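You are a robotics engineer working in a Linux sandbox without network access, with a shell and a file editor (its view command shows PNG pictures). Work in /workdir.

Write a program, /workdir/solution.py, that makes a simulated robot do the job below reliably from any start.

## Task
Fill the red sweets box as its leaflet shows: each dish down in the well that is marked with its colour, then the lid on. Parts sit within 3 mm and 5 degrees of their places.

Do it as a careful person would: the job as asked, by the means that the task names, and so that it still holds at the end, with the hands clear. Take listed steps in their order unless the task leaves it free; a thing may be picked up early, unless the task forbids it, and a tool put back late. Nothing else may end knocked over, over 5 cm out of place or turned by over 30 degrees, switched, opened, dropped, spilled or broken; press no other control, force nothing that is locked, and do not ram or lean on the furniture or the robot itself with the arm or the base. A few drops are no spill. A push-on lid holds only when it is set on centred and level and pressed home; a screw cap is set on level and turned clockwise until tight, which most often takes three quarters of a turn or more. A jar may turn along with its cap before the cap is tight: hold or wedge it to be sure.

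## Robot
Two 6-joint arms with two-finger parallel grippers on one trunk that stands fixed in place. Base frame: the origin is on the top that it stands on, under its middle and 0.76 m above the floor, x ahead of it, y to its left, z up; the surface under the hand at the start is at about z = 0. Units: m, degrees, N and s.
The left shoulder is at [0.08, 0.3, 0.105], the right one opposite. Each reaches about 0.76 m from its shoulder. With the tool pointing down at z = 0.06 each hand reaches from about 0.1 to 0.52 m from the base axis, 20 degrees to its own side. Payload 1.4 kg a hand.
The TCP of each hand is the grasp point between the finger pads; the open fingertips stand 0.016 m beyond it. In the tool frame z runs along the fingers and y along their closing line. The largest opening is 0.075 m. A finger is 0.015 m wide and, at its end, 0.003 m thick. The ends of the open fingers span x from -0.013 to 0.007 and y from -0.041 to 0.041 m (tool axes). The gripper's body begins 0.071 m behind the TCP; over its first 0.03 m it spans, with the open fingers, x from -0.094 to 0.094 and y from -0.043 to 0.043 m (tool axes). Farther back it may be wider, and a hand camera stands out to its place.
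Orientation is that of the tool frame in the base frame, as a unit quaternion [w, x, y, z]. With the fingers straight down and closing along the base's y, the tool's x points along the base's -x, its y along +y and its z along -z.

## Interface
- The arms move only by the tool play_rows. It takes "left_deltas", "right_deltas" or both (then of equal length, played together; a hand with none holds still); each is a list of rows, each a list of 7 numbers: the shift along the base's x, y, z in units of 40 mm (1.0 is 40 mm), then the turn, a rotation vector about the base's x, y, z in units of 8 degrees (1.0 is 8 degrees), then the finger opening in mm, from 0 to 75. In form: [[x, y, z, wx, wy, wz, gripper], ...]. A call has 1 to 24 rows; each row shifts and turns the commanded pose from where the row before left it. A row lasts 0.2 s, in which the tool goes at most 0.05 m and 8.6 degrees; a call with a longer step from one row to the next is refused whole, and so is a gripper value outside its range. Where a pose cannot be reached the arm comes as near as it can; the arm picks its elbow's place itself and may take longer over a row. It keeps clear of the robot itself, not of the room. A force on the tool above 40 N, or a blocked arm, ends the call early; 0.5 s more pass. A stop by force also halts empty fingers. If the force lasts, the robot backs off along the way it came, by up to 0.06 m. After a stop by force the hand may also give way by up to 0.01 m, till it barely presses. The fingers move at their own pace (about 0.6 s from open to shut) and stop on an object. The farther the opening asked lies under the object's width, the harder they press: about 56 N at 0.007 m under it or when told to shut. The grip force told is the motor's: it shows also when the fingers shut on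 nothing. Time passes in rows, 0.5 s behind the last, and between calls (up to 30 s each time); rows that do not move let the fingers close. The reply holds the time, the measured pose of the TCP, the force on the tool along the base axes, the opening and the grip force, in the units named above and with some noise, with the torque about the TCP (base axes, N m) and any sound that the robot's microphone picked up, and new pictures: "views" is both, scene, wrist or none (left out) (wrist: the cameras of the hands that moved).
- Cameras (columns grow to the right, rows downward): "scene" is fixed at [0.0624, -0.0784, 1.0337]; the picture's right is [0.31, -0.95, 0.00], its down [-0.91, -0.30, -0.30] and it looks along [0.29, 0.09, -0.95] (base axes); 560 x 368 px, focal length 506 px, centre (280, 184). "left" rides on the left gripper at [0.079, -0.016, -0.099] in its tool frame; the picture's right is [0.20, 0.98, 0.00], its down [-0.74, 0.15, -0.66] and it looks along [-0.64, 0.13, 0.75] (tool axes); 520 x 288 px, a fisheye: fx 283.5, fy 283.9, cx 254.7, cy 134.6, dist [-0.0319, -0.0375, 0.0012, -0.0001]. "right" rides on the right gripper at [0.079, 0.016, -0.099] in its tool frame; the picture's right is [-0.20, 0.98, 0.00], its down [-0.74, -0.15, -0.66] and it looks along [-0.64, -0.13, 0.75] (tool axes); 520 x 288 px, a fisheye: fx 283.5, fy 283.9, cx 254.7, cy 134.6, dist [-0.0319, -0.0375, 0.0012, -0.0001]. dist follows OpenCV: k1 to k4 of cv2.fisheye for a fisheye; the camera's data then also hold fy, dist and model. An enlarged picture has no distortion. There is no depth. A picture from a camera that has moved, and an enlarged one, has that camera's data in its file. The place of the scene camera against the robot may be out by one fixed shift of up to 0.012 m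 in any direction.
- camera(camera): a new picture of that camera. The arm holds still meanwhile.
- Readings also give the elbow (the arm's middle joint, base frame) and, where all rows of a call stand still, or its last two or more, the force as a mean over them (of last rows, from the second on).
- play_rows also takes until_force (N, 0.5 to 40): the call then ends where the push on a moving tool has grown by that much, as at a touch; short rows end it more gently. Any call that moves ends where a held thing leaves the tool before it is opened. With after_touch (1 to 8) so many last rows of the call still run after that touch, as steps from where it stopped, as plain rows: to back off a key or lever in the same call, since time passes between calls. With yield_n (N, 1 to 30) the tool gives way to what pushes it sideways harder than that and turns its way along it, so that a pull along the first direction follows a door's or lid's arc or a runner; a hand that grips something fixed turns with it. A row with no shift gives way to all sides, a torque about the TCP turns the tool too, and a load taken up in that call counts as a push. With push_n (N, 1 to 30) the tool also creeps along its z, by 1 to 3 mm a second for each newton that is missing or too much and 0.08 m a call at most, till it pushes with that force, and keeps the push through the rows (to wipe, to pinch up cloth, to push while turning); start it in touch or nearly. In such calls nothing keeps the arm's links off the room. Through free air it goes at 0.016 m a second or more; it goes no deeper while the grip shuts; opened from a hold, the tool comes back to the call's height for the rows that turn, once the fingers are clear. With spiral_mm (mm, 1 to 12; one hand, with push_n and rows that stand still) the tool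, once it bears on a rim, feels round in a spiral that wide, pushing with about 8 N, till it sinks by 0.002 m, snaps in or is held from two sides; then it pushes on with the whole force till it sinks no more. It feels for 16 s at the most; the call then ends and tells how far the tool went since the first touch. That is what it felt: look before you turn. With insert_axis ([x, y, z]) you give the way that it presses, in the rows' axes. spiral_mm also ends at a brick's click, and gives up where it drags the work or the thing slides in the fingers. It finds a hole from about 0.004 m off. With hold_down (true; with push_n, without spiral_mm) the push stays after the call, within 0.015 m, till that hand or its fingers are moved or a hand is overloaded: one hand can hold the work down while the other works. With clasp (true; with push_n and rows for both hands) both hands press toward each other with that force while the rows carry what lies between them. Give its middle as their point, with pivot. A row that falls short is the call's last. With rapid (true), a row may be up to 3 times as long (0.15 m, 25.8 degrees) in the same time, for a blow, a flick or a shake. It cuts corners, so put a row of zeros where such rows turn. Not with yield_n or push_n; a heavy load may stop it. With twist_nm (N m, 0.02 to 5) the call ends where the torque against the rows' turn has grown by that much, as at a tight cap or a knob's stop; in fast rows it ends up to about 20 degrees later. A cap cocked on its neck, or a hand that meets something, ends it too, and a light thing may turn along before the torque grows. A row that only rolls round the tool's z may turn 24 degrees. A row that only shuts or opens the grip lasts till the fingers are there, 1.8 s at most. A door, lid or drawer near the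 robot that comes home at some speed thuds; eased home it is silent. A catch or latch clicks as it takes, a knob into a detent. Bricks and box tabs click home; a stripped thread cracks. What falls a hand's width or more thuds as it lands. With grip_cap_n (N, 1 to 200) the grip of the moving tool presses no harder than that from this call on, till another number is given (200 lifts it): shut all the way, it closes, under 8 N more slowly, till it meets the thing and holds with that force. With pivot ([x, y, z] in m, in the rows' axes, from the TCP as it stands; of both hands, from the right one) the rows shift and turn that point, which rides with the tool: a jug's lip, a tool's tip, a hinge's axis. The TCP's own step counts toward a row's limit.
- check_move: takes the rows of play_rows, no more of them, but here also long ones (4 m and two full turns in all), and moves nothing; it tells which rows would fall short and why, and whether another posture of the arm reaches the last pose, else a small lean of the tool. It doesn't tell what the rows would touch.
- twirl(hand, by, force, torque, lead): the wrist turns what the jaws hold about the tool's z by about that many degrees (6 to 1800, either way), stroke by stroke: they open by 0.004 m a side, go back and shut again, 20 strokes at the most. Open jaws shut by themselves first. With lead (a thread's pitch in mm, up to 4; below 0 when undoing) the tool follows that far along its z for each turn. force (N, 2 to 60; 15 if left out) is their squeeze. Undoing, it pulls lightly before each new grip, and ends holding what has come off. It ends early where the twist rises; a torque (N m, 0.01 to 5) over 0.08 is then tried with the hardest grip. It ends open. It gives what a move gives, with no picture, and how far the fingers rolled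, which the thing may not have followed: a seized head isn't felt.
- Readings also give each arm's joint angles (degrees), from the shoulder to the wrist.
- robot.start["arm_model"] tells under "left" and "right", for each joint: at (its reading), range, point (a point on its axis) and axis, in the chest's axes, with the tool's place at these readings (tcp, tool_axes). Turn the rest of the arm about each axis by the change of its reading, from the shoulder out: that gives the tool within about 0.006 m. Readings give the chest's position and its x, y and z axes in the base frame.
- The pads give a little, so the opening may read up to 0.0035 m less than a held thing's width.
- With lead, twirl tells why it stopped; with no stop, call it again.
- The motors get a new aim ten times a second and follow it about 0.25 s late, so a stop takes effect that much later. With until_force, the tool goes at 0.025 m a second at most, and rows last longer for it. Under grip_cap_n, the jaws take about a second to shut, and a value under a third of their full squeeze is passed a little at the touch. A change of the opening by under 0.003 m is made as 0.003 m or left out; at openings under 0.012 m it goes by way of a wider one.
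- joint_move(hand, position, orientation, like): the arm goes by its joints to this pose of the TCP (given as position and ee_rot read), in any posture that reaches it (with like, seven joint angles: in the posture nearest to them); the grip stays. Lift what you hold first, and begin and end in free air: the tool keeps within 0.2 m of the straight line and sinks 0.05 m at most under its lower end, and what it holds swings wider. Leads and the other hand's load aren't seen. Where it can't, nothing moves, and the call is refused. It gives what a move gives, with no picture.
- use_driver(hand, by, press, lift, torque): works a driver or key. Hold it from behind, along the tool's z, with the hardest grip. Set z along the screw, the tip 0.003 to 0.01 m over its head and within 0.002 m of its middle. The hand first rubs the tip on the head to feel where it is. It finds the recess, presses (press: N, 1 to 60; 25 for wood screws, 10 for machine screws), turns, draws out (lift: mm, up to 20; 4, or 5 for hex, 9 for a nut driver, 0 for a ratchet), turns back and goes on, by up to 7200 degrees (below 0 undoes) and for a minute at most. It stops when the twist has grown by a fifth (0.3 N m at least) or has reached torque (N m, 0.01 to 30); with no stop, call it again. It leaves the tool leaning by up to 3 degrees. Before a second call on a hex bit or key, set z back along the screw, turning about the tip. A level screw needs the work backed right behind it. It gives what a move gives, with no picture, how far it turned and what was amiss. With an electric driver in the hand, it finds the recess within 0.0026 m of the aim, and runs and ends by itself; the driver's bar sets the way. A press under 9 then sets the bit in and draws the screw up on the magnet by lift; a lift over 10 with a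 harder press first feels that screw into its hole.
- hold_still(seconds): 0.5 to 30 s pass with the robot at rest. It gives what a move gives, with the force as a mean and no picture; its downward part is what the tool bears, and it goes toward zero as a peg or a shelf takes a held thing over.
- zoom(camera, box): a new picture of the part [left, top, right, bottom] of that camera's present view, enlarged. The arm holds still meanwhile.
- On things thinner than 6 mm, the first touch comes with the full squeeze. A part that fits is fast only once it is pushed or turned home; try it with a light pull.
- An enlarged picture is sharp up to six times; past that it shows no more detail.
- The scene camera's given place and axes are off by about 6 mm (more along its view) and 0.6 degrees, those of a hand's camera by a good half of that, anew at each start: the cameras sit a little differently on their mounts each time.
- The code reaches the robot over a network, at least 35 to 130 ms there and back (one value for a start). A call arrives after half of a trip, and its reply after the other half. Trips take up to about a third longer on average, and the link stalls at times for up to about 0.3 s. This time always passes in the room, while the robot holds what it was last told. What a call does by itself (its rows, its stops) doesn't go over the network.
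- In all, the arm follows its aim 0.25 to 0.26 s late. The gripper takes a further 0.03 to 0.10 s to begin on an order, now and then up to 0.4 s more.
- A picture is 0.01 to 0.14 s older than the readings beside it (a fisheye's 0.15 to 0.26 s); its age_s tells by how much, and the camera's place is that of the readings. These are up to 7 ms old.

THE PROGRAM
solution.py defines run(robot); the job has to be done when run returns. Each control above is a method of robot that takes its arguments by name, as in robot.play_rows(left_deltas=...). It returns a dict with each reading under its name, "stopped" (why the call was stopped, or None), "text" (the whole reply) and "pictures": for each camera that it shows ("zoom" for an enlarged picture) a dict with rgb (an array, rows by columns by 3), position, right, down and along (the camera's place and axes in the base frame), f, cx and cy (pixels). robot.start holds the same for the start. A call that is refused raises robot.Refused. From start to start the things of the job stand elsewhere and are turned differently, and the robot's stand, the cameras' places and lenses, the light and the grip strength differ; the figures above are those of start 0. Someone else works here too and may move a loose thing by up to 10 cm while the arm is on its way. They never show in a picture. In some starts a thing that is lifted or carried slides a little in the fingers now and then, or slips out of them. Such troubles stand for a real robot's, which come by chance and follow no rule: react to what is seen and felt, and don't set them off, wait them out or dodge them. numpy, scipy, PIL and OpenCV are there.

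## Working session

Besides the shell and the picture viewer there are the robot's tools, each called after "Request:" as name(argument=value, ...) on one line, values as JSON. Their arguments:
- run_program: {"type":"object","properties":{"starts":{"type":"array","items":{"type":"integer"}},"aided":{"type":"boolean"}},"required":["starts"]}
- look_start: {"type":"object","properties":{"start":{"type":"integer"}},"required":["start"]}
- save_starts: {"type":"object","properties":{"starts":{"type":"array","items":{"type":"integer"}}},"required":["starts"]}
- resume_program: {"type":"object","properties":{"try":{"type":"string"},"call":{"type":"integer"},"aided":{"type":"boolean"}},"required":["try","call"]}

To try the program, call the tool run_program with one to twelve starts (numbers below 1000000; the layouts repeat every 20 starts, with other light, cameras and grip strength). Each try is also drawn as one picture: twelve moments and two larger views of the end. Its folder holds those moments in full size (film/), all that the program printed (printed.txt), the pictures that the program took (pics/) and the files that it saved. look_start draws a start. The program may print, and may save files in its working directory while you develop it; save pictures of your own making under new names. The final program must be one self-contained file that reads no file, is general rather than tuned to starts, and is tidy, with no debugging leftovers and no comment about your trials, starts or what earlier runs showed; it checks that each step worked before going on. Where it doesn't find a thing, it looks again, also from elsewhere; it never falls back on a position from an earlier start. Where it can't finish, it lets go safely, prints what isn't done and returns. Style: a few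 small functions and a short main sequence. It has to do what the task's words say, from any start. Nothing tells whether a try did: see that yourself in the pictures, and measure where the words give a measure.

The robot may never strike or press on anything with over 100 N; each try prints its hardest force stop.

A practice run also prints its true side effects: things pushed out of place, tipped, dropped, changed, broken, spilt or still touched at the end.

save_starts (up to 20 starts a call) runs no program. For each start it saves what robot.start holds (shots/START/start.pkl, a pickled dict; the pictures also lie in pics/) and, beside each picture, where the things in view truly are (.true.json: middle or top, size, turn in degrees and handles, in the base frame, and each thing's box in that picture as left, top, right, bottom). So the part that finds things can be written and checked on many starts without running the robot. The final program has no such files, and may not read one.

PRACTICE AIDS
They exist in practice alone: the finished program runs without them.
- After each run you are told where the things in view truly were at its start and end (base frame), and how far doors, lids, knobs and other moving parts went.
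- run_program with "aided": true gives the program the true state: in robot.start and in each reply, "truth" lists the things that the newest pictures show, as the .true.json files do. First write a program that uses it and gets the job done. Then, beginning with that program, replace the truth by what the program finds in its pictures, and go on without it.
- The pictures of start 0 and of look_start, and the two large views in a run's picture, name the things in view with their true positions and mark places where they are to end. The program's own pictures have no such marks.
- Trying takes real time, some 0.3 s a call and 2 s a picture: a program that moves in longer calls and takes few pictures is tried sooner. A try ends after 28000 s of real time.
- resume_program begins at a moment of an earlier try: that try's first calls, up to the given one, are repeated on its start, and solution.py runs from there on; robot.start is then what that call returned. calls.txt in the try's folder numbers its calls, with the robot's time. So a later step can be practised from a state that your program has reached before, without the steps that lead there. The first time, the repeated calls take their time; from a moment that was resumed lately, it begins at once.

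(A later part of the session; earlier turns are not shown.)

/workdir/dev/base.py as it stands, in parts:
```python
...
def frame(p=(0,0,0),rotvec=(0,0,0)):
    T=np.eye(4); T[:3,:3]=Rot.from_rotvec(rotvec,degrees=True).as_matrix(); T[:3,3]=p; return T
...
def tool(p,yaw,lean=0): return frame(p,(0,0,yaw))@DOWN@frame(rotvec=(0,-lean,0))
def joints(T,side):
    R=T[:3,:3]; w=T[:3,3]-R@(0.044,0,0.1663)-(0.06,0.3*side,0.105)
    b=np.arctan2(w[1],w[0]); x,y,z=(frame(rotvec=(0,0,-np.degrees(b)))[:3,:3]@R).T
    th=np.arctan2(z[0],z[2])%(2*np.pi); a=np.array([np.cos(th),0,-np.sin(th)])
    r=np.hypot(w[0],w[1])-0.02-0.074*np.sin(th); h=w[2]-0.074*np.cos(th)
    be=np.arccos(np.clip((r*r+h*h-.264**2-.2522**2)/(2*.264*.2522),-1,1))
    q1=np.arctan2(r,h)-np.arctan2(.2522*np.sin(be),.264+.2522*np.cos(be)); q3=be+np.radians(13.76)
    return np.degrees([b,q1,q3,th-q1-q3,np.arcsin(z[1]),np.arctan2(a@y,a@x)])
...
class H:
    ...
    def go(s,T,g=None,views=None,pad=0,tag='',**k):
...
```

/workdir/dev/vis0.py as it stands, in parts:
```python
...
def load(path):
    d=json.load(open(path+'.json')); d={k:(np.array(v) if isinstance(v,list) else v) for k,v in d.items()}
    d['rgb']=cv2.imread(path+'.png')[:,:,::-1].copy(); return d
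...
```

View /workdir/tmp/a.png

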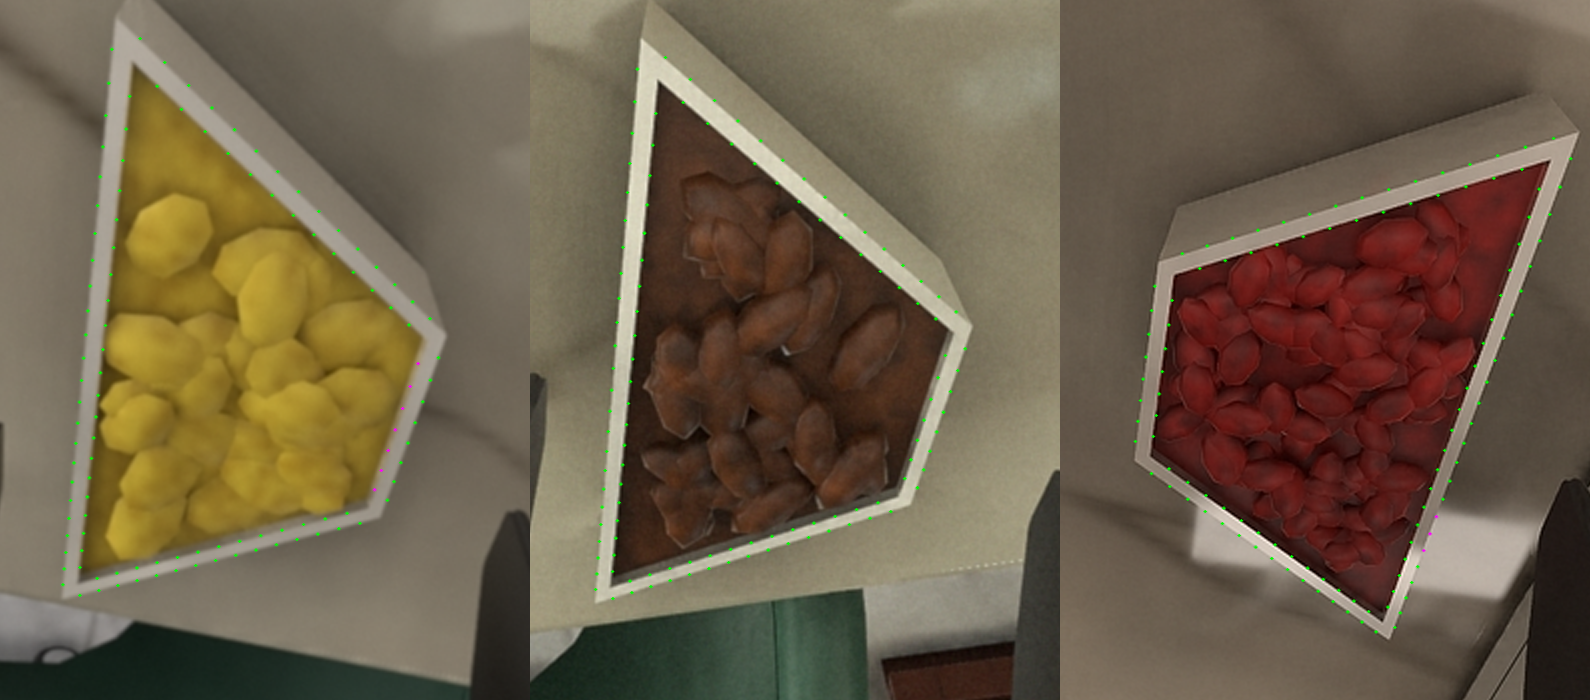

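```bash
cd /workdir && ls . dev runs && cat dev/p1_vision.py
```

```text
.:
dev
pics
runs
shots
solution.py
start0
tmp

dev:
base.py
calib.pkl
dbg.py
geo1.pkl
geo1.py
kin.py
p1_vision.py
t1.py
t2.py
t3.py
t4.py
t5.py
t6.py
t7.py
t8.py
vis0.py

runs:
002_start1
003_start6
004_start6
005_start0
005_start14
005_start3
005_start8
import cv2
import numpy as np
from scipy.optimize import linear_sum_assignment
from scipy.spatial import ConvexHull
from scipy.spatial.transform import Rotation

MM = 0.001


# ---------------------------------------------------------------- geometry

def frame(shift=(0, 0, 0), turn=(0, 0, 0)):
    """A pose (4 x 4) from a shift and a rotation vector in degrees."""
    pose = np.eye(4)
    pose[:3, :3] = Rotation.from_rotvec(turn, degrees=True).as_matrix()
    pose[:3, 3] = shift
    return pose


def spot(x, y, z=0.0, yaw=0.0):
    return frame((x, y, z), (0, 0, yaw))


def carried(pose, points):
    return points @ pose[:3, :3].T + pose[:3, 3]


def turn_of(pose):
    return Rotation.from_matrix(pose[:3, :3]).as_rotvec(degrees=True)


def yaw_of(pose):
    return np.degrees(np.arctan2(pose[1, 0] - pose[0, 1], pose[0, 0] + pose[1, 1]))


def tilt_of(pose):
    return np.degrees(np.arccos(np.clip(pose[2, 2], -1, 1)))


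inv, norm = np.linalg.inv, np.linalg.norm


# ---------------------------------------------------------------- the parts

WHITE, GOLD, RED, DARK = range(4)       # the channels in which edges are sought
STRETCH = 0.004                         # an edge is felt this far to both sides of each of its points
RIM, CAP, FLOOR, WALL = 0.0029, 0.003, 0.012, 0.022


def hexagon(apothem):
    angles = np.radians(np.arange(30, 391, 60))
    return np.c_[np.cos(angles), np.sin(angles)] * apothem / np.cos(np.pi / 6)


def trapezoid(inset=0.0):
    """The outline of an outer dish; its long side faces +x."""
    x = 0.028 - inset
    long, short = 0.03435 + np.array([x, -x]) * np.tan(np.pi / 6) - inset / np.cos(np.pi / 6)
    return np.array([(x, -long), (x, long), (-x, short), (-x, -short), (x, -long)])


def edges(path, top, channel, drop=0.0):
    """Points on a level path that has a face on its left which is bright in the channel.

    Each row: x, y, z, the way out of the face (x, y), how far the bright side wall reaches down, the channel.
    """
    rows = []
    for a, b in zip(path, path[1:]):
        length = norm(b - a)
        for run in np.linspace(STRETCH, length - STRETCH, int(length / STRETCH) - 1):
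            rows.append([*(a + (b - a) * run / length), top, (b - a)[1] / length, (a - b)[0] / length, drop, channel])
    return np.array(rows)


def prism(outline, height):
    return ConvexHull([(x, y, z) for x, y in outline for z in (0, height)]).equations


class Shape:
    """A part: its outline, its height, the turn after which it looks the same, and the edges to know it by."""

    def __init__(self, outline, height, symmetry, *edge_sets):
        self.outline, self.height, self.symmetry = outline, height, symmetry
        self.edges, self.body = np.vstack(edge_sets), prism(outline, height)


DIVIDER = np.array([(0.041, -0.00075), (0.109, -0.00075), (0.109, 0.00075), (0.041, 0.00075)])
OUTER_DISH = Shape(trapezoid(), 0.030, 360, edges(trapezoid(), 0.030, WHITE), edges(trapezoid(RIM)[::-1], 0.030, WHITE))
MIDDLE_DISH = Shape(hexagon(0.028), 0.046, 60,
                    edges(hexagon(0.028), 0.046, WHITE), edges(hexagon(0.028 - RIM)[::-1], 0.046, WHITE))
BOX = Shape(hexagon(0.097), WALL, 60,
            *[edges(path, WALL, GOLD, CAP) for path in (hexagon(0.097), hexagon(0.095)[::-1],
                                                        hexagon(0.035), hexagon(0.030)[::-1])],
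            *[edges(side @ spot(0, 0, 0, yaw)[:2, :2].T, WALL, GOLD, CAP)
              for yaw in range(30, 390, 60) for side in (DIVIDER[:2], DIVIDER[2:])])
LID = Shape(hexagon(0.103), 0.055, 60, edges(hexagon(0.103), 0.055, GOLD), edges(hexagon(0.0893)[::-1], 0.055, GOLD))


# ---------------------------------------------------------------- seeing

class View:
    """A picture, the pose of the camera that took it, and the bodies (planes, pose) known to be in the way."""

    def __init__(self, picture):
        self.picture, self.blockers = picture, []
        self.pose = frame(picture["position"], turn_of(np.array([picture[a] for a in ("right", "down", "along")]).T))
        self.rgb = picture["rgb"].astype(np.float32)
        r, g, b = cv2.split(cv2.GaussianBlur(self.rgb, (0, 0), 0.6))
        self.channels = cv2.merge([np.minimum(g, b), g - b, r - g, -r])

    def pixels(self, points):
        x, y, z = np.moveaxis((points - self.pose[:3, 3]) @ self.pose[:3, :3], -1, 0)
        p = self.picture
        if p.get("model") == "fisheye":
            radius = np.hypot(x, y) + 1e-12
            angle = np.minimum(np.arctan2(radius, z), 1.3)
            scale = angle * np.polyval([*p["dist"][::-1], 1], angle ** 2) / radius
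        else:
            scale = 1 / np.maximum(z, 1e-3)
        return np.stack([p["f"] * x * scale + p["cx"], p.get("fy", p["f"]) * y * scale + p["cy"]], -1) - 0.5

    def within(self, pixels, border=3):
        return np.all((pixels > border) & (pixels < np.array(self.rgb.shape[1::-1]) - 1 - border), axis=-1)

    def shows(self, points, others=()):
        """Which of the points lie in the picture and behind no known body."""
        seen = self.within(self.pixels(points))
        for planes, pose in [*self.blockers, *others]:
            near, far = (carried(inv(pose), p) @ planes[:, :3].T + planes[:, 3] - MM for p in (points, self.pose[:3, 3]))
            cross = near / (near - far + 1e-12)
            seen &= np.where(near > far, cross, 0).max(axis=1) >= np.where(near < far, cross, 1).min(axis=1).clip(0, 1)
        return seen


def sampled(image, pixels):
    return cv2.remap(image, pixels.astype(np.float32), None, cv2.INTER_LINEAR, borderMode=cv2.BORDER_REPLICATE)


def visible_edges(view, shape, pose):
    """The shape's edge points in view: their places and outward directions in its frame, and their channels."""
    points, channel = shape.edges[:, :3].copy(), shape.edges[:, 6].astype(int)
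    out = np.c_[shape.edges[:, 3:5], np.zeros(len(points))]
    facing = np.sum((carried(inv(pose), view.pose[:3, 3]) - points) * out, axis=1) > 0
    points[:, 2] -= facing * shape.edges[:, 5]
    seen = view.shows(carried(pose, points))
    return points[seen], out[seen], channel[seen]


def edge_offsets(view, pose, points, out, channel, reach):
    """How far (pixels) the picture's edges lie from the points, along which directions, and pixels a metre."""
    at = view.pixels(carried(pose, points))
    along, outward = (view.pixels(carried(pose, points + STRETCH * d)) - at for d in (np.cross(out, (0, 0, 1)), out))
    scale = np.maximum(norm(along, axis=1), norm(outward, axis=1)) / STRETCH
    across = along[:, ::-1] * (1, -1) / norm(along, axis=1)[:, None]
    across *= np.sign(np.sum(across * outward, axis=1))[:, None]
    spread = np.linspace(-1, 1, 33)
    steps = spread * np.maximum(reach * scale, 2.5)[:, None]
    line = at[:, None] + steps[..., None] * across[:, None]
    falls = [(sampled(view.channels, line + (run * along - 0.75 * across)[:, None])
              - sampled(view.channels, line + (run * along + 0.75 * across)[:, None]))[np.arange(len(at)), :, channel]
             for run in np.linspace(-0.9, 0.9, 7)]
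    fall = np.mean(falls, axis=0) - 0.5 * np.std(falls, axis=0)
    before, middle, after = fall[:, :-2], fall[:, 1:-1], fall[:, 2:]
    worth = (middle >= before) * (middle > after) * (middle > 1.5) * middle * np.exp(-spread[1:-1] ** 2)
    summit = steps[:, 1:-1] + steps[:, 17:18] * (after - before) / np.maximum(4 * middle - 2 * after - 2 * before, 1e-6)
    return np.where(worth.any(axis=1), summit[np.arange(len(at)), worth.argmax(axis=1)], np.nan), across, scale


def fit(view, shape, pose, doubt, reaches=(5, 4, 3, 2, 1.5, 1)):
    """Draws the shape's edges onto those in the picture. Gives its pose and the share of edge points that agree.

    doubt: how far the first pose may be out along (m) and about (degrees) its axes.
    """
    first, share = pose, 0.0
    stiffness = np.r_[doubt, 0.4] ** -2.0       # the seventh unknown is how much blur widens bright lines (pixels)
    units = np.r_[[0.1 * MM] * 3, [0.1] * 3]
    nudges = [frame(n[:3], n[3:]) for n in np.diag(units)]
    for reach in reaches:
        points, out, channel = visible_edges(view, shape, pose)
        if len(points) < 16:
            return pose, 0.0
        offset, across, scale = edge_offsets(view, pose, points, out, channel, reach * MM)
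        at = view.pixels(carried(pose, points))
        moves = [np.sum((view.pixels(carried(pose @ n, points)) - at) * across, axis=1) for n in nudges]
        slope = np.c_[np.transpose(moves) / units, np.ones(len(at))]
        found, offset = np.isfinite(offset), np.nan_to_num(offset)
        drift = np.r_[(inv(first) @ pose)[:3, 3], turn_of(inv(first) @ pose), 0]
        width, step = np.maximum(0.3 * reach * MM * scale, 0.6), np.zeros(7)
        for _ in range(5):
            weight = 0.3 * found / (width * (1 + ((offset - slope @ step) / width) ** 2)) ** 2
            step = np.linalg.solve(slope.T * weight @ slope + np.diag(stiffness),
                                   slope.T * weight @ offset - stiffness * drift)
        pose = pose @ frame(step[:3], step[3:6])
        share = np.mean(found & (np.abs(offset - slope @ step) < 1.3 * width))
    return pose, share


def straight_lines(view, plane, channel, half, cell):
    """The picture laid onto a plane, as a field of edge directions (doubled angles) of 2 * half + 1 cells square."""
    axis = (np.arange(4 * half + 2) - 2 * half - 0.5) * cell / 2
    x, y = np.meshgrid(axis, axis)
    pixels = view.pixels(carried(plane, np.dstack([x, y, 0 * x])))
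    grain = np.clip(norm(pixels[2 * half, 2 * half] - pixels[2 * half + 1, 2 * half + 1]), 0.5, 10)
    plan = sampled(cv2.GaussianBlur(view.channels[..., channel], (0, 0), 0.3 * grain), pixels)
    slope = (cv2.Sobel(plan, -1, 1, 0) + 1j * cv2.Sobel(plan, -1, 0, 1)) / 8 * view.within(pixels)
    lines = slope ** 2 / (np.abs(slope) ** 2 + 9)
    lines = np.dstack([lines.real, lines.imag]).astype(np.float32)
    return cv2.GaussianBlur(cv2.resize(lines, None, fx=0.5, fy=0.5, interpolation=cv2.INTER_AREA), (0, 0), 0.8)


def candidates(view, shape, guess, reach, swing, count, cell=0.002):
    """The poses within reach (m) and swing (degrees) of the guess where the picture has edges like the shape's."""
    half, span = int(norm(shape.edges[:, :2], axis=1).max() / cell) + 2, int(reach / cell)
    swing = min(swing, shape.symmetry / 2)
    yaws = np.linspace(-swing, swing, int(swing * half / 40) + 3)
    scores = np.zeros((len(yaws), 2 * span + 1, 2 * span + 1), np.float32)
    for top, channel in np.unique(shape.edges[:, (2, 6)], axis=0):
        x, y, _, out_x, out_y = shape.edges[shape.edges[:, 2] == top, :5].T
        lines = straight_lines(view, guess @ spot(0, 0, top), int(channel), half + span, cell)
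        for score, turn in zip(scores, np.exp(1j * np.radians(yaws))):
            at, way = (x + 1j * y) * turn / cell, ((out_x + 1j * out_y) * turn) ** 2
            stencil = np.zeros((2 * half + 1, 2 * half + 1, 2), np.float32)
            np.add.at(stencil, (np.rint(at.imag).astype(int) + half, np.rint(at.real).astype(int) + half),
                      np.c_[way.real, way.imag])
            score += cv2.matchTemplate(lines, stencil, cv2.TM_CCORR)
    score, which, poses = scores.max(axis=0), scores.argmax(axis=0), []
    for _ in range(count):
        row, column = np.unravel_index(score.argmax(), score.shape)
        poses.append(guess @ spot((column - span) * cell, (row - span) * cell, 0, yaws[which[row, column]]))
        cv2.circle(score, (int(column), int(row)), 2, float(scores.min()), -1)
    return poses


def locate(view, shape, guess, reach, swing, height=0.005, tilt=2.0, count=4):
    """The poses near the guess at which the shape fits the picture, each with its share of agreement, best first."""
    doubt = (0.01, 0.01, height, tilt, tilt, 5.0)
    fits = [fit(view, shape, pose, doubt) for pose in candidates(view, shape, guess, reach, swing, count)]
    fits.sort(key=lambda f: -f[1])
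    return [fit(view, shape, fits[0][0], doubt, reaches=(3, 2, 1, 1))] + fits[1:]
```

```bash
cd /workdir && cat dev/base.py && cat dev/dbg.py && cat dev/t5.py && cat dev/vis0.py
```

```text
import numpy as np, pickle
from scipy.spatial.transform import Rotation as Rot
np.set_printoptions(precision=4,suppress=True,linewidth=170)
def frame(p=(0,0,0),rotvec=(0,0,0)):
    T=np.eye(4); T[:3,:3]=Rot.from_rotvec(rotvec,degrees=True).as_matrix(); T[:3,3]=p; return T
DOWN=frame(rotvec=(0,180,0))
def tool(p,yaw,lean=0): return frame(p,(0,0,yaw))@DOWN@frame(rotvec=(0,-lean,0))
def joints(T,side):
    R=T[:3,:3]; w=T[:3,3]-R@(0.044,0,0.1663)-(0.06,0.3*side,0.105)
    b=np.arctan2(w[1],w[0]); x,y,z=(frame(rotvec=(0,0,-np.degrees(b)))[:3,:3]@R).T
    th=np.arctan2(z[0],z[2])%(2*np.pi); a=np.array([np.cos(th),0,-np.sin(th)])
    r=np.hypot(w[0],w[1])-0.02-0.074*np.sin(th); h=w[2]-0.074*np.cos(th)
    be=np.arccos(np.clip((r*r+h*h-.264**2-.2522**2)/(2*.264*.2522),-1,1))
    q1=np.arctan2(r,h)-np.arctan2(.2522*np.sin(be),.264+.2522*np.cos(be)); q3=be+np.radians(13.76)
    return np.degrees([b,q1,q3,th-q1-q3,np.arcsin(z[1]),np.arctan2(a@y,a@x)])
def ok(T,side):
    q=joints(T,side)
    return q[2]>34 and q[2]<168 and q[3]<85 and abs(q[5])<113
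LOG=[]
class H:
    def __init__(s,robot,name):
        s.r=robot;s.name=name;s.side=1 if name=='left' else -1; s.g=75; s.cmd=s.read(robot.start)
    def read(s,r):
        return frame(r[s.name+'_position'],Rot.from_quat(np.roll(r[s.name+'_ee_rot'],-1)).as_rotvec(degrees=True))
    def go(s,T,g=None,views=None,pad=0,tag='',**k):
        if g is not None: s.g=g
        d=T[:3,3]-s.cmd[:3,3]
        qa,qb=joints(s.cmd,s.side),joints(T,s.side); spin=(qb[0]+qb[5])-(qa[0]+qa[5])
        rest=Rot.from_matrix(frame(rotvec=(0,0,-spin))[:3,:3]@T[:3,:3]@s.cmd[:3,:3].T).as_rotvec(degrees=True)
        n=int(max(1,np.ceil(np.linalg.norm(d)/0.03),np.ceil((abs(spin)+np.linalg.norm(rest))/8)))
        Rs=[Rot.from_rotvec((0,0,spin*i/n),degrees=True)*Rot.from_rotvec(rest*i/n,degrees=True) for i in range(n+1)]
        rows=[[*(d/n/0.04),*((b*a.inv()).as_rotvec(degrees=True)/8),s.g] for a,b in zip(Rs,Rs[1:])]+[[0]*6+[s.g]]*pad
        while rows:
            part,rows=rows[:24],rows[24:]
            if views and not rows: k['views']=views
            r=s.r.play_rows(**{s.name+'_deltas':[[float(x) for x in row] for row in part]},**k)
        s.cmd=T; M=s.read(r)
        print(tag,r['time_s'],'cmd',T[:3,3],'err',((M-T)[:3,3]*1000).round(1),Rot.from_matrix(M[:3,:3]@T[:3,:3].T).as_rotvec(degrees=True).round(1),'F',r[s.name+'_force'],r['stopped'],r[s.name+'_joint angles'],joints(M,s.side).round(1))
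        LOG.append((tag,s.name,T,r))
        return r
from p1_vision import *
np.set_printoptions(precision=2,suppress=True,linewidth=170)
def readpose(r,n): return frame(r[n+'_position'],Rotation.from_quat(np.roll(r[n+'_ee_rot'],-1)).as_rotvec(degrees=True))
def canvas(v,k): return cv2.resize(v.picture['rgb'][:,:,::-1],None,fx=k,fy=k,interpolation=cv2.INTER_CUBIC)
def dots(im,uv,k,col,r=1):
    for p in (uv+.5)*k-.5: cv2.circle(im,tuple(np.round(p*16).astype(int).tolist()),int(r*16),col,-1,cv2.LINE_AA,4)
def show(im,v,shape,pose,k,r=1):
    pts,out,ch=visible_edges(v,shape,pose)
    if len(pts)==0: return im
    off,ac,sc=edge_offsets(v,pose,pts,out,ch,MM)
    good=np.abs(off-np.clip(np.nanmedian(off),-1,1))<1.3*np.maximum(.3*MM*sc,.6)
    uv=v.pixels(carried(pose,pts))
    dots(im,uv[good],k,(0,255,0),r); dots(im,uv[~good],k,(255,0,255),r)
    return im
from dbg import *
import pickle
L=pickle.load(open('../runs/005_start14/log.pkl','rb'))
r=[r for tag,n,T,r in L if tag=='coconut dish zoom'][0]; r0=[r for tag,n,T,r in L if tag=='coconut dish'][0]
v=View(r['pictures']['zoom']); M=readpose(r0,'right'); C=inv(M)@v.pose;p=v.picture
FF=frame(turn=(90,0,0))  # shape x=tool x, y=tool z, z=-tool y
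def back(pts,y):
    a=(np.array(pts,float)+[0,400]+.5)/2
    d=np.c_[(a[:,0]-p['cx'])/p['f'],(a[:,1]-p['cy'])/p['f'],np.ones(len(a))]@C[:3,:3].T
    return (C[:3,3]+d*((y-C[1,3])/d[:,1])[:,None])[:,[0,2]]
lines=[(.0375,back([(754,62),(755,107)],.0375)),(.0375,back([(755,107),(823,445)],.0375)),(.043,back([(1039,288),(878,172),(775,52)],.043)),
 (-.0375,back([(232,149),(259,207),(283,490)],-.0375)),(-.043,back([(0,420),(125,280),(211,153)],-.043))]
def shape(lines,side): return Shape(hexagon(.01),1,360,*[edges(l,y*side,DARK) for y,l in lines if norm(l[0]-l[-1])>.0085])
for y,l in lines: print(y,(l*1000).round(1).tolist())
ims=[]
res={'left':[],'right':[]}
for s in range(20):
    d=pickle.load(open(f'../shots/{s}/start.pkl','rb'))
    for n,side in (('left',1),('right',-1)):
        v=View(d['pictures'][n]); M=readpose(d,n); S=shape(lines,side)
        P,sh=fit(v,S,M@FF,(.004,)*3+(.3,)*3,reaches=(8,8,6,5,4,3,2,1.5,1))
        res[n].append([*(inv(M)@P)[:3,3]*1000,sh])
        if s<3: ims.append(show(canvas(v,1.5),v,S,P,1.5)[60:400,100:680])
for n in res: a=np.array(res[n]); print(n,a.mean(0),a.std(0),a.min(0),a.max(0))
cv2.imwrite('../tmp/a.png',np.vstack([np.hstack(ims[0::2]),np.hstack(ims[1::2])]))
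import numpy as np, cv2, json
from scipy.spatial.transform import Rotation as Rot
from scipy.ndimage import map_coordinates
from scipy.optimize import least_squares
np.set_printoptions(precision=4,suppress=True,linewidth=170)
def load(path):
    d=json.load(open(path+'.json')); d={k:(np.array(v) if isinstance(v,list) else v) for k,v in d.items()}
    d['rgb']=cv2.imread(path+'.png')[:,:,::-1].copy(); return d
def campose(p):
    T=np.eye(4); T[:3,:3]=Rot.from_matrix(np.array([p['right'],p['down'],p['along']]).T).as_matrix(); T[:3,3]=p['position']; return T
def proj(p,X):
    r=np.hypot(X[...,0],X[...,1])+1e-12
    if p.get('model')=='fisheye':
        th=np.arctan2(r,X[...,2]); k=p['dist']; t2=th*th
        s=th*(1+t2*(k[0]+t2*(k[1]+t2*(k[2]+t2*k[3]))))/r
    else: s=1/X[...,2]
    return np.stack([p['f']*X[...,0]*s+p['cx']-.5,p.get('fy',p['f'])*X[...,1]*s+p['cy']-.5],-1)
def se3(v):
    T=np.eye(4); T[:3,:3]=Rot.from_rotvec(v[3:]).as_matrix(); T[:3,3]=v[:3]; return T
def tf(T,X): return X@T[:3,:3].T+T[:3,3]
def pose(x,y,z,yaw): return se3(np.array([x,y,z,0,0,np.radians(yaw)]))
def hexpts(a,z):
    t=np.radians(30+60*np.arange(6)); r=a/np.cos(np.pi/6)
    return np.c_[r*np.cos(t),r*np.sin(t),np.full(6,z)]
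def draw(p,T,polys,k=2,col=(0,255,255)):
    im=cv2.resize(p['rgb'][:,:,::-1],None,fx=k,fy=k,interpolation=cv2.INTER_CUBIC)
    for P in polys:
        for a,b in zip(P,np.roll(P,-1,0)):
            X=a+np.linspace(0,1,12)[:,None]*(b-a)
            uv=(proj(p,tf(T,X))+.5)*k-.5
            cv2.polylines(im,[np.round(uv*16).astype(np.int32)],False,col,1,cv2.LINE_AA,4)
    return im
```

View /workdir/start0/pics/000_scene.png

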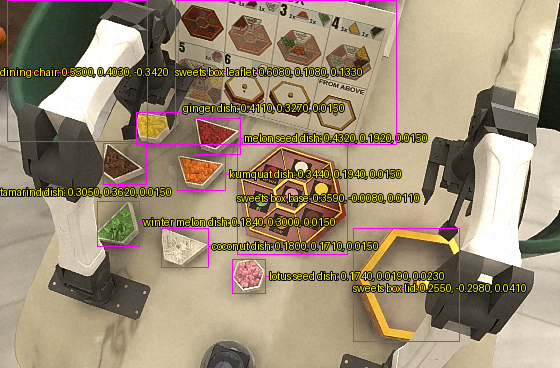

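```bash
cd /workdir && ls runs/005_start0 runs/005_start0/pics | head -80; cat shots/0/pics/*scene.true.json | head -60; python3 - <<'E'
import json,glob,numpy as np
for s in range(20):
    th={}
    for f in glob.glob(f'shots/{s}/pics/*.true.json'):
        d=json.load(open(f))
        for t in (d if isinstance(d,list) else d.get('things',[])):
            th[t['name']]=t
    print(s,' | '.join(f"{k[:7]} {np.round(v.get('middle',v.get('top'))[:2],3).tolist()} {v.get('turn')}" for k,v in sorted(th.items())))
E
```

```text
runs/005_start0:
calls.txt
film
film.png
log.pkl
pics
printed.txt
solution.py

runs/005_start0/pics:
000_left.json
000_left.png
000_right.json
000_right.png
000_scene.json
000_scene.png
006_scene.json
006_scene.png
007_zoom.json
007_zoom.png
009_left.json
009_left.png
010_left.json
010_left.png
012_left.json
012_left.png
013_left.json
013_left.png
014_left.json
014_left.png
015_left.json
015_left.png
017_left.json
017_left.png
018_left.json
018_left.png
019_left.json
019_left.png
021_left.json
021_left.png
025_left.json
025_left.png
026_zoom.json
026_zoom.png
029_left.json
029_left.png
031_zoom.json
031_zoom.png
034_left.json
034_left.png
035_zoom.json
035_zoom.png
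039_left.json
039_left.png
040_zoom.json
040_zoom.png
044_left.json
044_left.png
045_zoom.json
045_zoom.png
049_left.json
049_left.png
050_zoom.json
050_zoom.png
057_right.json
057_right.png
059_right.json
059_right.png
060_right.json
060_right.png
061_right.json
061_right.png
062_right.json
062_right.png
063_right.json
063_right.png
065_right.json
065_right.png
066_right.json
066_right.png
{"time_s": 0.0, "things": [{"name": "sweets box base", "centre": [0.359, -0.008, 0.011], "size": [0.245, 0.212, 0.022], "yaw": -91.0, "tilt": 0, "foot_top_z": [0.0, 0.022], "box": [237, 144, 347, 254]}, {"name": "coconut dish", "centre": [0.18, 0.171, 0.015], "size": [0.101, 0.056, 0.03], "yaw": -92.0, "tilt": 0, "foot_top_z": [0.0, 0.03], "box": [161, 228, 208, 267]}, {"name": "melon seed dish", "centre": [0.432, 0.192, 0.015], "size": [0.101, 0.056, 0.03], "yaw": -90.0, "tilt": 0, "foot_top_z": [0.0, 0.03], "box": [195, 118, 240, 154]}, {"name": "winter melon dish", "centre": [0.184, 0.3, 0.015], "size": [0.101, 0.056, 0.03], "yaw": -23.0, "tilt": 0, "foot_top_z": [0.0, 0.03], "box": [97, 201, 139, 246]}, {"name": "kumquat dish", "centre": [0.344, 0.194, 0.015], "size": [0.101, 0.056, 0.03], "yaw": -83.0, "tilt": 0, "foot_top_z": [0.0, 0.03], "box": [177, 155, 225, 190]}, {"name": "tamarind dish", "centre": [0.305, 0.362, 0.015], "size": [0.101, 0.056, 0.03], "yaw": -108.0, "tilt": 0, "foot_top_z": [0.0, 0.03], "box": [103, 143, 146, 184]}, {"name": "ginger dish", "centre": [0.411, 0.327, 0.015], "size": [0.101, 0.056, 0.03], "yaw": -82.0, "tilt": 0, "foot_top_z": [0.0, 0.03], "box": [136, 112, 179, 144]}, {"name": "lotus seed dish", "centre": [0.174, 0.019, 0.023], "size": [0.065, 0.056, 0.046], "yaw": -61.0, "tilt": 0, "foot_top_z": [0.0, 0.046], "box": [232, 259, 265, 293]}, {"name":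 "sweets box lid", "centre": [0.255, -0.298, 0.041], "size": [0.238, 0.206, 0.081], "yaw": -81.0, "tilt": 0, "foot_top_z": [0.0, 0.081], "box": [353, 228, 459, 341]}, {"name": "sweets box leaflet", "centre": [0.608, 0.108, 0.133], "size": [0.42, 0.193, 0.265], "yaw": -88.0, "tilt": 0, "foot_top_z": [0.0, 0.265], "box": [175, 0, 396, 144]}, {"name": "dining chair", "centre": [0.55, 0.403, -0.342], "size": [0.524, 0.526, 0.836], "yaw": 0.0, "tilt": 0, "foot_top_z": [-0.76, 0.076], "box": [7, 0, 147, 141]}]}Traceback (most recent call last):
  File "<stdin>", line 8, in <module>
  File "<stdin>", line 8, in <genexpr>
TypeError: 'NoneType' object is not subscriptable
```

```bash
cd /workdir && python3 - <<'E'
import json,glob,numpy as np
for s in range(20):
    th={}
    for f in glob.glob(f'shots/{s}/pics/*.true.json'):
        for t in json.load(open(f))['things']:
            th[t['name']]=t
    nm={'sweets box base':'BOX','sweets box lid':'LID','sweets box leaflet':'leaf'}
    print(s,' '.join(f"{nm.get(k,k[:4])}({v['centre'][0]:.2f},{v['centre'][1]:.2f},{v['yaw']+90:.0f})" for k,v in sorted(th.items()) if 'dish' in k or 'box' in k), [k for k in th if not('dish' in k or 'box' in k)])
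E
python3 - <<'E'
import cv2,numpy as np
p='/workdir/runs/005_start0/pics/'
a=[cv2.imread(p+n+'.png') for n in ['009_left','013_left','025_left','034_left','057_right','066_right']]
cv2.imwrite('/workdir/tmp/a.png',np.vstack([np.hstack(a[i:i+2]) for i in (0,2,4)]))
E
```

```text
0 coco(0.18,0.17,-2) ging(0.41,0.33,8) kumq(0.34,0.19,7) lotu(0.17,0.02,29) melo(0.43,0.19,0) BOX(0.36,-0.01,-1) leaf(0.61,0.11,2) LID(0.26,-0.30,9) tama(0.30,0.36,-18) wint(0.18,0.30,67) ['dining chair']
1 coco(0.17,0.06,15) ging(0.47,0.34,-15) kumq(0.18,0.20,45) lotu(0.47,-0.17,10) melo(0.42,0.20,22) BOX(0.35,0.00,0) leaf(0.62,0.02,0) LID(0.28,-0.28,-11) tama(0.34,0.34,-1) wint(0.27,0.33,0) []
2 coco(0.26,0.20,7) ging(0.48,0.34,18) kumq(0.16,0.04,175) lotu(0.47,-0.17,10) melo(0.41,0.20,0) BOX(0.35,0.00,0) leaf(0.64,0.11,-1) LID(0.31,-0.31,-3) tama(0.25,0.35,-28) wint(0.15,0.23,6) ['dining chair']
3 coco(0.20,0.20,-2) ging(0.43,0.35,13) kumq(0.34,0.20,5) lotu(0.49,-0.17,6) melo(0.45,0.20,6) BOX(0.31,0.01,86) leaf(0.61,0.12,1) LID(0.30,-0.32,-5) tama(0.33,0.33,23) wint(0.19,0.32,247) []
4 coco(0.17,0.09,58) ging(0.45,0.36,5) kumq(0.29,0.20,-17) lotu(0.47,-0.17,10) melo(0.46,0.20,-5) BOX(0.35,0.00,0) leaf(0.61,0.07,0) LID(0.32,-0.28,2) tama(0.33,0.35,-1) wint(0.17,0.30,-3) []
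5 coco(0.14,0.11,20) ging(0.46,0.34,-12) kumq(0.35,0.20,11) lotu(0.47,-0.17,10) melo(0.47,0.20,-10) BOX(0.35,0.00,0) leaf(0.62,0.04,-1) LID(0.29,-0.31,-16) tama(0.35,0.33,16) wint(0.20,0.34,94) ['dining chair']
6 coco(0.16,0.01,-88) ging(0.49,0.34,8) kumq(0.36,0.20,8) lotu(0.47,-0.17,10) melo(0.45,0.20,9) BOX(0.35,0.00,0) leaf(0.63,0.03,2) LID(0.31,-0.30,5) tama(0.32,0.32,5) wint(0.20,0.27,213) []
7 coco(0.21,0.27,-73) ging(0.49,0.35,-15) kumq(0.36,0.21,1) lotu(0.47,-0.17,9) melo(0.44,0.19,4) BOX(0.35,0.00,0) leaf(0.63,0.02,-2) LID(0.30,-0.29,-7) tama(0.34,0.35,-4) wint(0.17,0.38,-69) []
8 coco(0.16,-0.00,40) ging(0.46,0.34,-8) kumq(0.26,0.21,-12) lotu(0.47,-0.17,6) melo(0.45,0.20,-4) BOX(0.35,0.00,0) leaf(0.62,0.04,-3) LID(0.27,-0.27,-8) tama(0.30,0.35,3) wint(0.20,0.38,186) []
9 coco(0.16,0.05,182) ging(0.46,0.32,1) kumq(0.35,0.23,11) lotu(0.47,-0.17,10) melo(0.43,0.20,0) BOX(0.35,0.00,0) leaf(0.63,0.04,3) LID(0.29,-0.32,1) tama(0.21,0.20,-10) wint(0.21,0.32,233) []
10 coco(0.20,0.23,59) ging(0.41,0.37,-21) kumq(0.30,0.24,0) lotu(0.44,-0.00,44) melo(0.44,0.24,1) BOX(0.26,0.04,91) leaf(0.63,0.12,3) LID(0.30,-0.21,-2) tama(0.29,0.39,7) []
11 coco(0.18,0.11,82) ging(0.51,0.35,3) kumq(0.34,0.20,3) lotu(0.47,-0.17,10) melo(0.45,0.21,1) BOX(0.35,0.00,0) leaf(0.62,0.05,2) LID(0.24,-0.28,-5) tama(0.17,0.23,159) wint(0.27,0.33,0) []
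12 coco(0.14,0.12,106) ging(0.49,0.33,6) kumq(0.32,0.20,-5) lotu(0.43,-0.17,1) melo(0.45,0.20,-4) BOX(0.35,0.00,0) leaf(0.64,0.07,0) LID(0.26,-0.29,5) tama(0.34,0.34,-13) wint(0.20,0.34,94) []
13 coco(0.15,0.05,-69) ging(0.50,0.33,19) kumq(0.35,0.19,2) lotu(0.47,-0.17,10) melo(0.44,0.20,-9) BOX(0.35,0.00,0) leaf(0.63,0.02,0) LID(0.28,-0.29,-7) tama(0.35,0.35,-13) wint(0.23,0.28,-13) ['dining chair']
14 coco(0.16,-0.08,-9) ging(0.42,0.35,4) kumq(0.25,0.20,-28) lotu(0.44,-0.16,4) melo(0.46,0.20,-9) BOX(0.35,0.00,0) leaf(0.62,0.09,-1) LID(0.27,-0.31,-3) tama(0.27,0.34,-20) wint(0.13,0.14,-39) []
15 coco(0.19,0.23,64) ging(0.43,0.33,6) kumq(0.35,0.20,-6) lotu(0.47,-0.17,10) melo(0.44,0.20,3) BOX(0.35,0.00,0) leaf(0.62,0.04,0) LID(0.28,-0.28,4) tama(0.32,0.33,3) wint(0.19,0.35,239) []
16 coco(0.17,0.03,10) ging(0.53,0.34,-13) kumq(0.37,0.23,-1) lotu(0.47,-0.17,10) melo(0.47,0.20,-1) BOX(0.35,0.00,0) leaf(0.63,0.05,-2) LID(0.31,-0.30,3) tama(0.18,0.26,17) wint(0.27,0.33,0) []
17 coco(0.16,0.17,1) ging(0.50,0.33,-13) kumq(0.34,0.20,-6) lotu(0.47,-0.17,10) melo(0.44,0.20,7) BOX(0.35,0.00,0) leaf(0.62,0.04,-2) LID(0.31,-0.29,-1) tama(0.31,0.34,4) wint(0.20,0.36,-84) []
18 coco(0.15,0.13,198) ging(0.52,0.35,-14) kumq(0.14,-0.02,-87) lotu(0.41,-0.20,6) melo(0.47,0.19,-4) BOX(0.35,0.00,0) leaf(0.63,0.04,2) LID(0.25,-0.27,179) tama(0.35,0.22,14) wint(0.21,0.27,20) []
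19 coco(0.16,0.04,25) ging(0.53,0.33,12) kumq(0.19,0.20,-5) lotu(0.47,-0.17,10) melo(0.43,0.20,-8) BOX(0.35,0.00,0) leaf(0.62,0.02,0) LID(0.28,-0.31,-19) tama(0.34,0.33,-4) wint(0.19,0.34,-25) []
```

View /workdir/tmp/a.png

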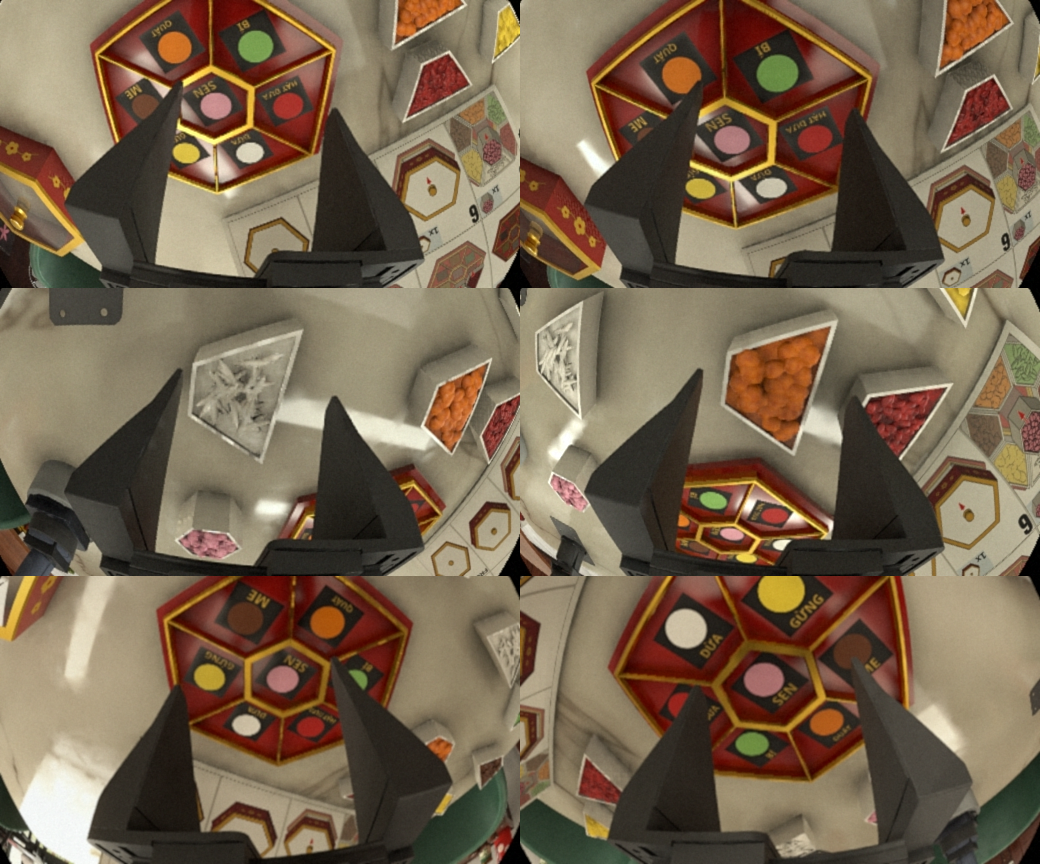

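```bash
cd /workdir && cat dev/base.py > solution.py && cat >> solution.py <<'E'
def run(robot):
    h=H(robot,'left')
    h.go(tool([0.28,0.3,0.11],0))
    out=[]
    def rows_to(A,B,n):
        qa,qb=joints(A,1),joints(B,1); spin=(qb[0]+qb[5])-(qa[0]+qa[5])
        rest=Rot.from_matrix(frame(rotvec=(0,0,-spin))[:3,:3]@B[:3,:3]@A[:3,:3].T).as_rotvec(degrees=True)
        Rs=[Rot.from_rotvec((0,0,spin*i/n),degrees=True)*Rot.from_rotvec(rest*i/n,degrees=True) for i in range(n+1)]
        d=B[:3,3]-A[:3,3]
        return [[float(x) for x in [*(d/n/0.04),*((b*a.inv()).as_rotvec(degrees=True)/8),75]] for a,b in zip(Rs,Rs[1:])]
    for z in (0.035,0.10):
      for yaw in (0,30,60,90,-45):
        for lean in (-20,0,20):
            A=tool([0.26,0.3,z],yaw,lean); B=tool([0.10,0.3,z],yaw,lean)
            rows=rows_to(h.cmd,A,4)+rows_to(A,B,16)
            try: r=robot.check_move(left_deltas=rows)
            except Exception as e: r={'text':repr(e)}
            out.append((z,yaw,lean,r))
    for yaw in (0,-30,-60,-90,-120):
        A=tool([0.24,0.0,0.035],yaw,0); B=tool([0.08,0.0,0.035],yaw,0)
        rows=rows_to(h.cmd,A,6)+rows_to(A,B,16)
        try: r=robot.check_move(left_deltas=rows)
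        except Exception as e: r={'text':repr(e)}
        out.append(('pole',yaw,0,r))
    pickle.dump(out,open('chk.pkl','wb'))
    h.go(tool([0.40,0.3,0.16],0),tag='edge')
    r=robot.play_rows(left_deltas=[[1,0,0,0,0,0,75]]*2); print(r['text'])
    r=robot.play_rows(left_deltas=[[-1,0,0,0,0,0,75]]*2); print(r['text'])
E
```

```text
(no output)
```

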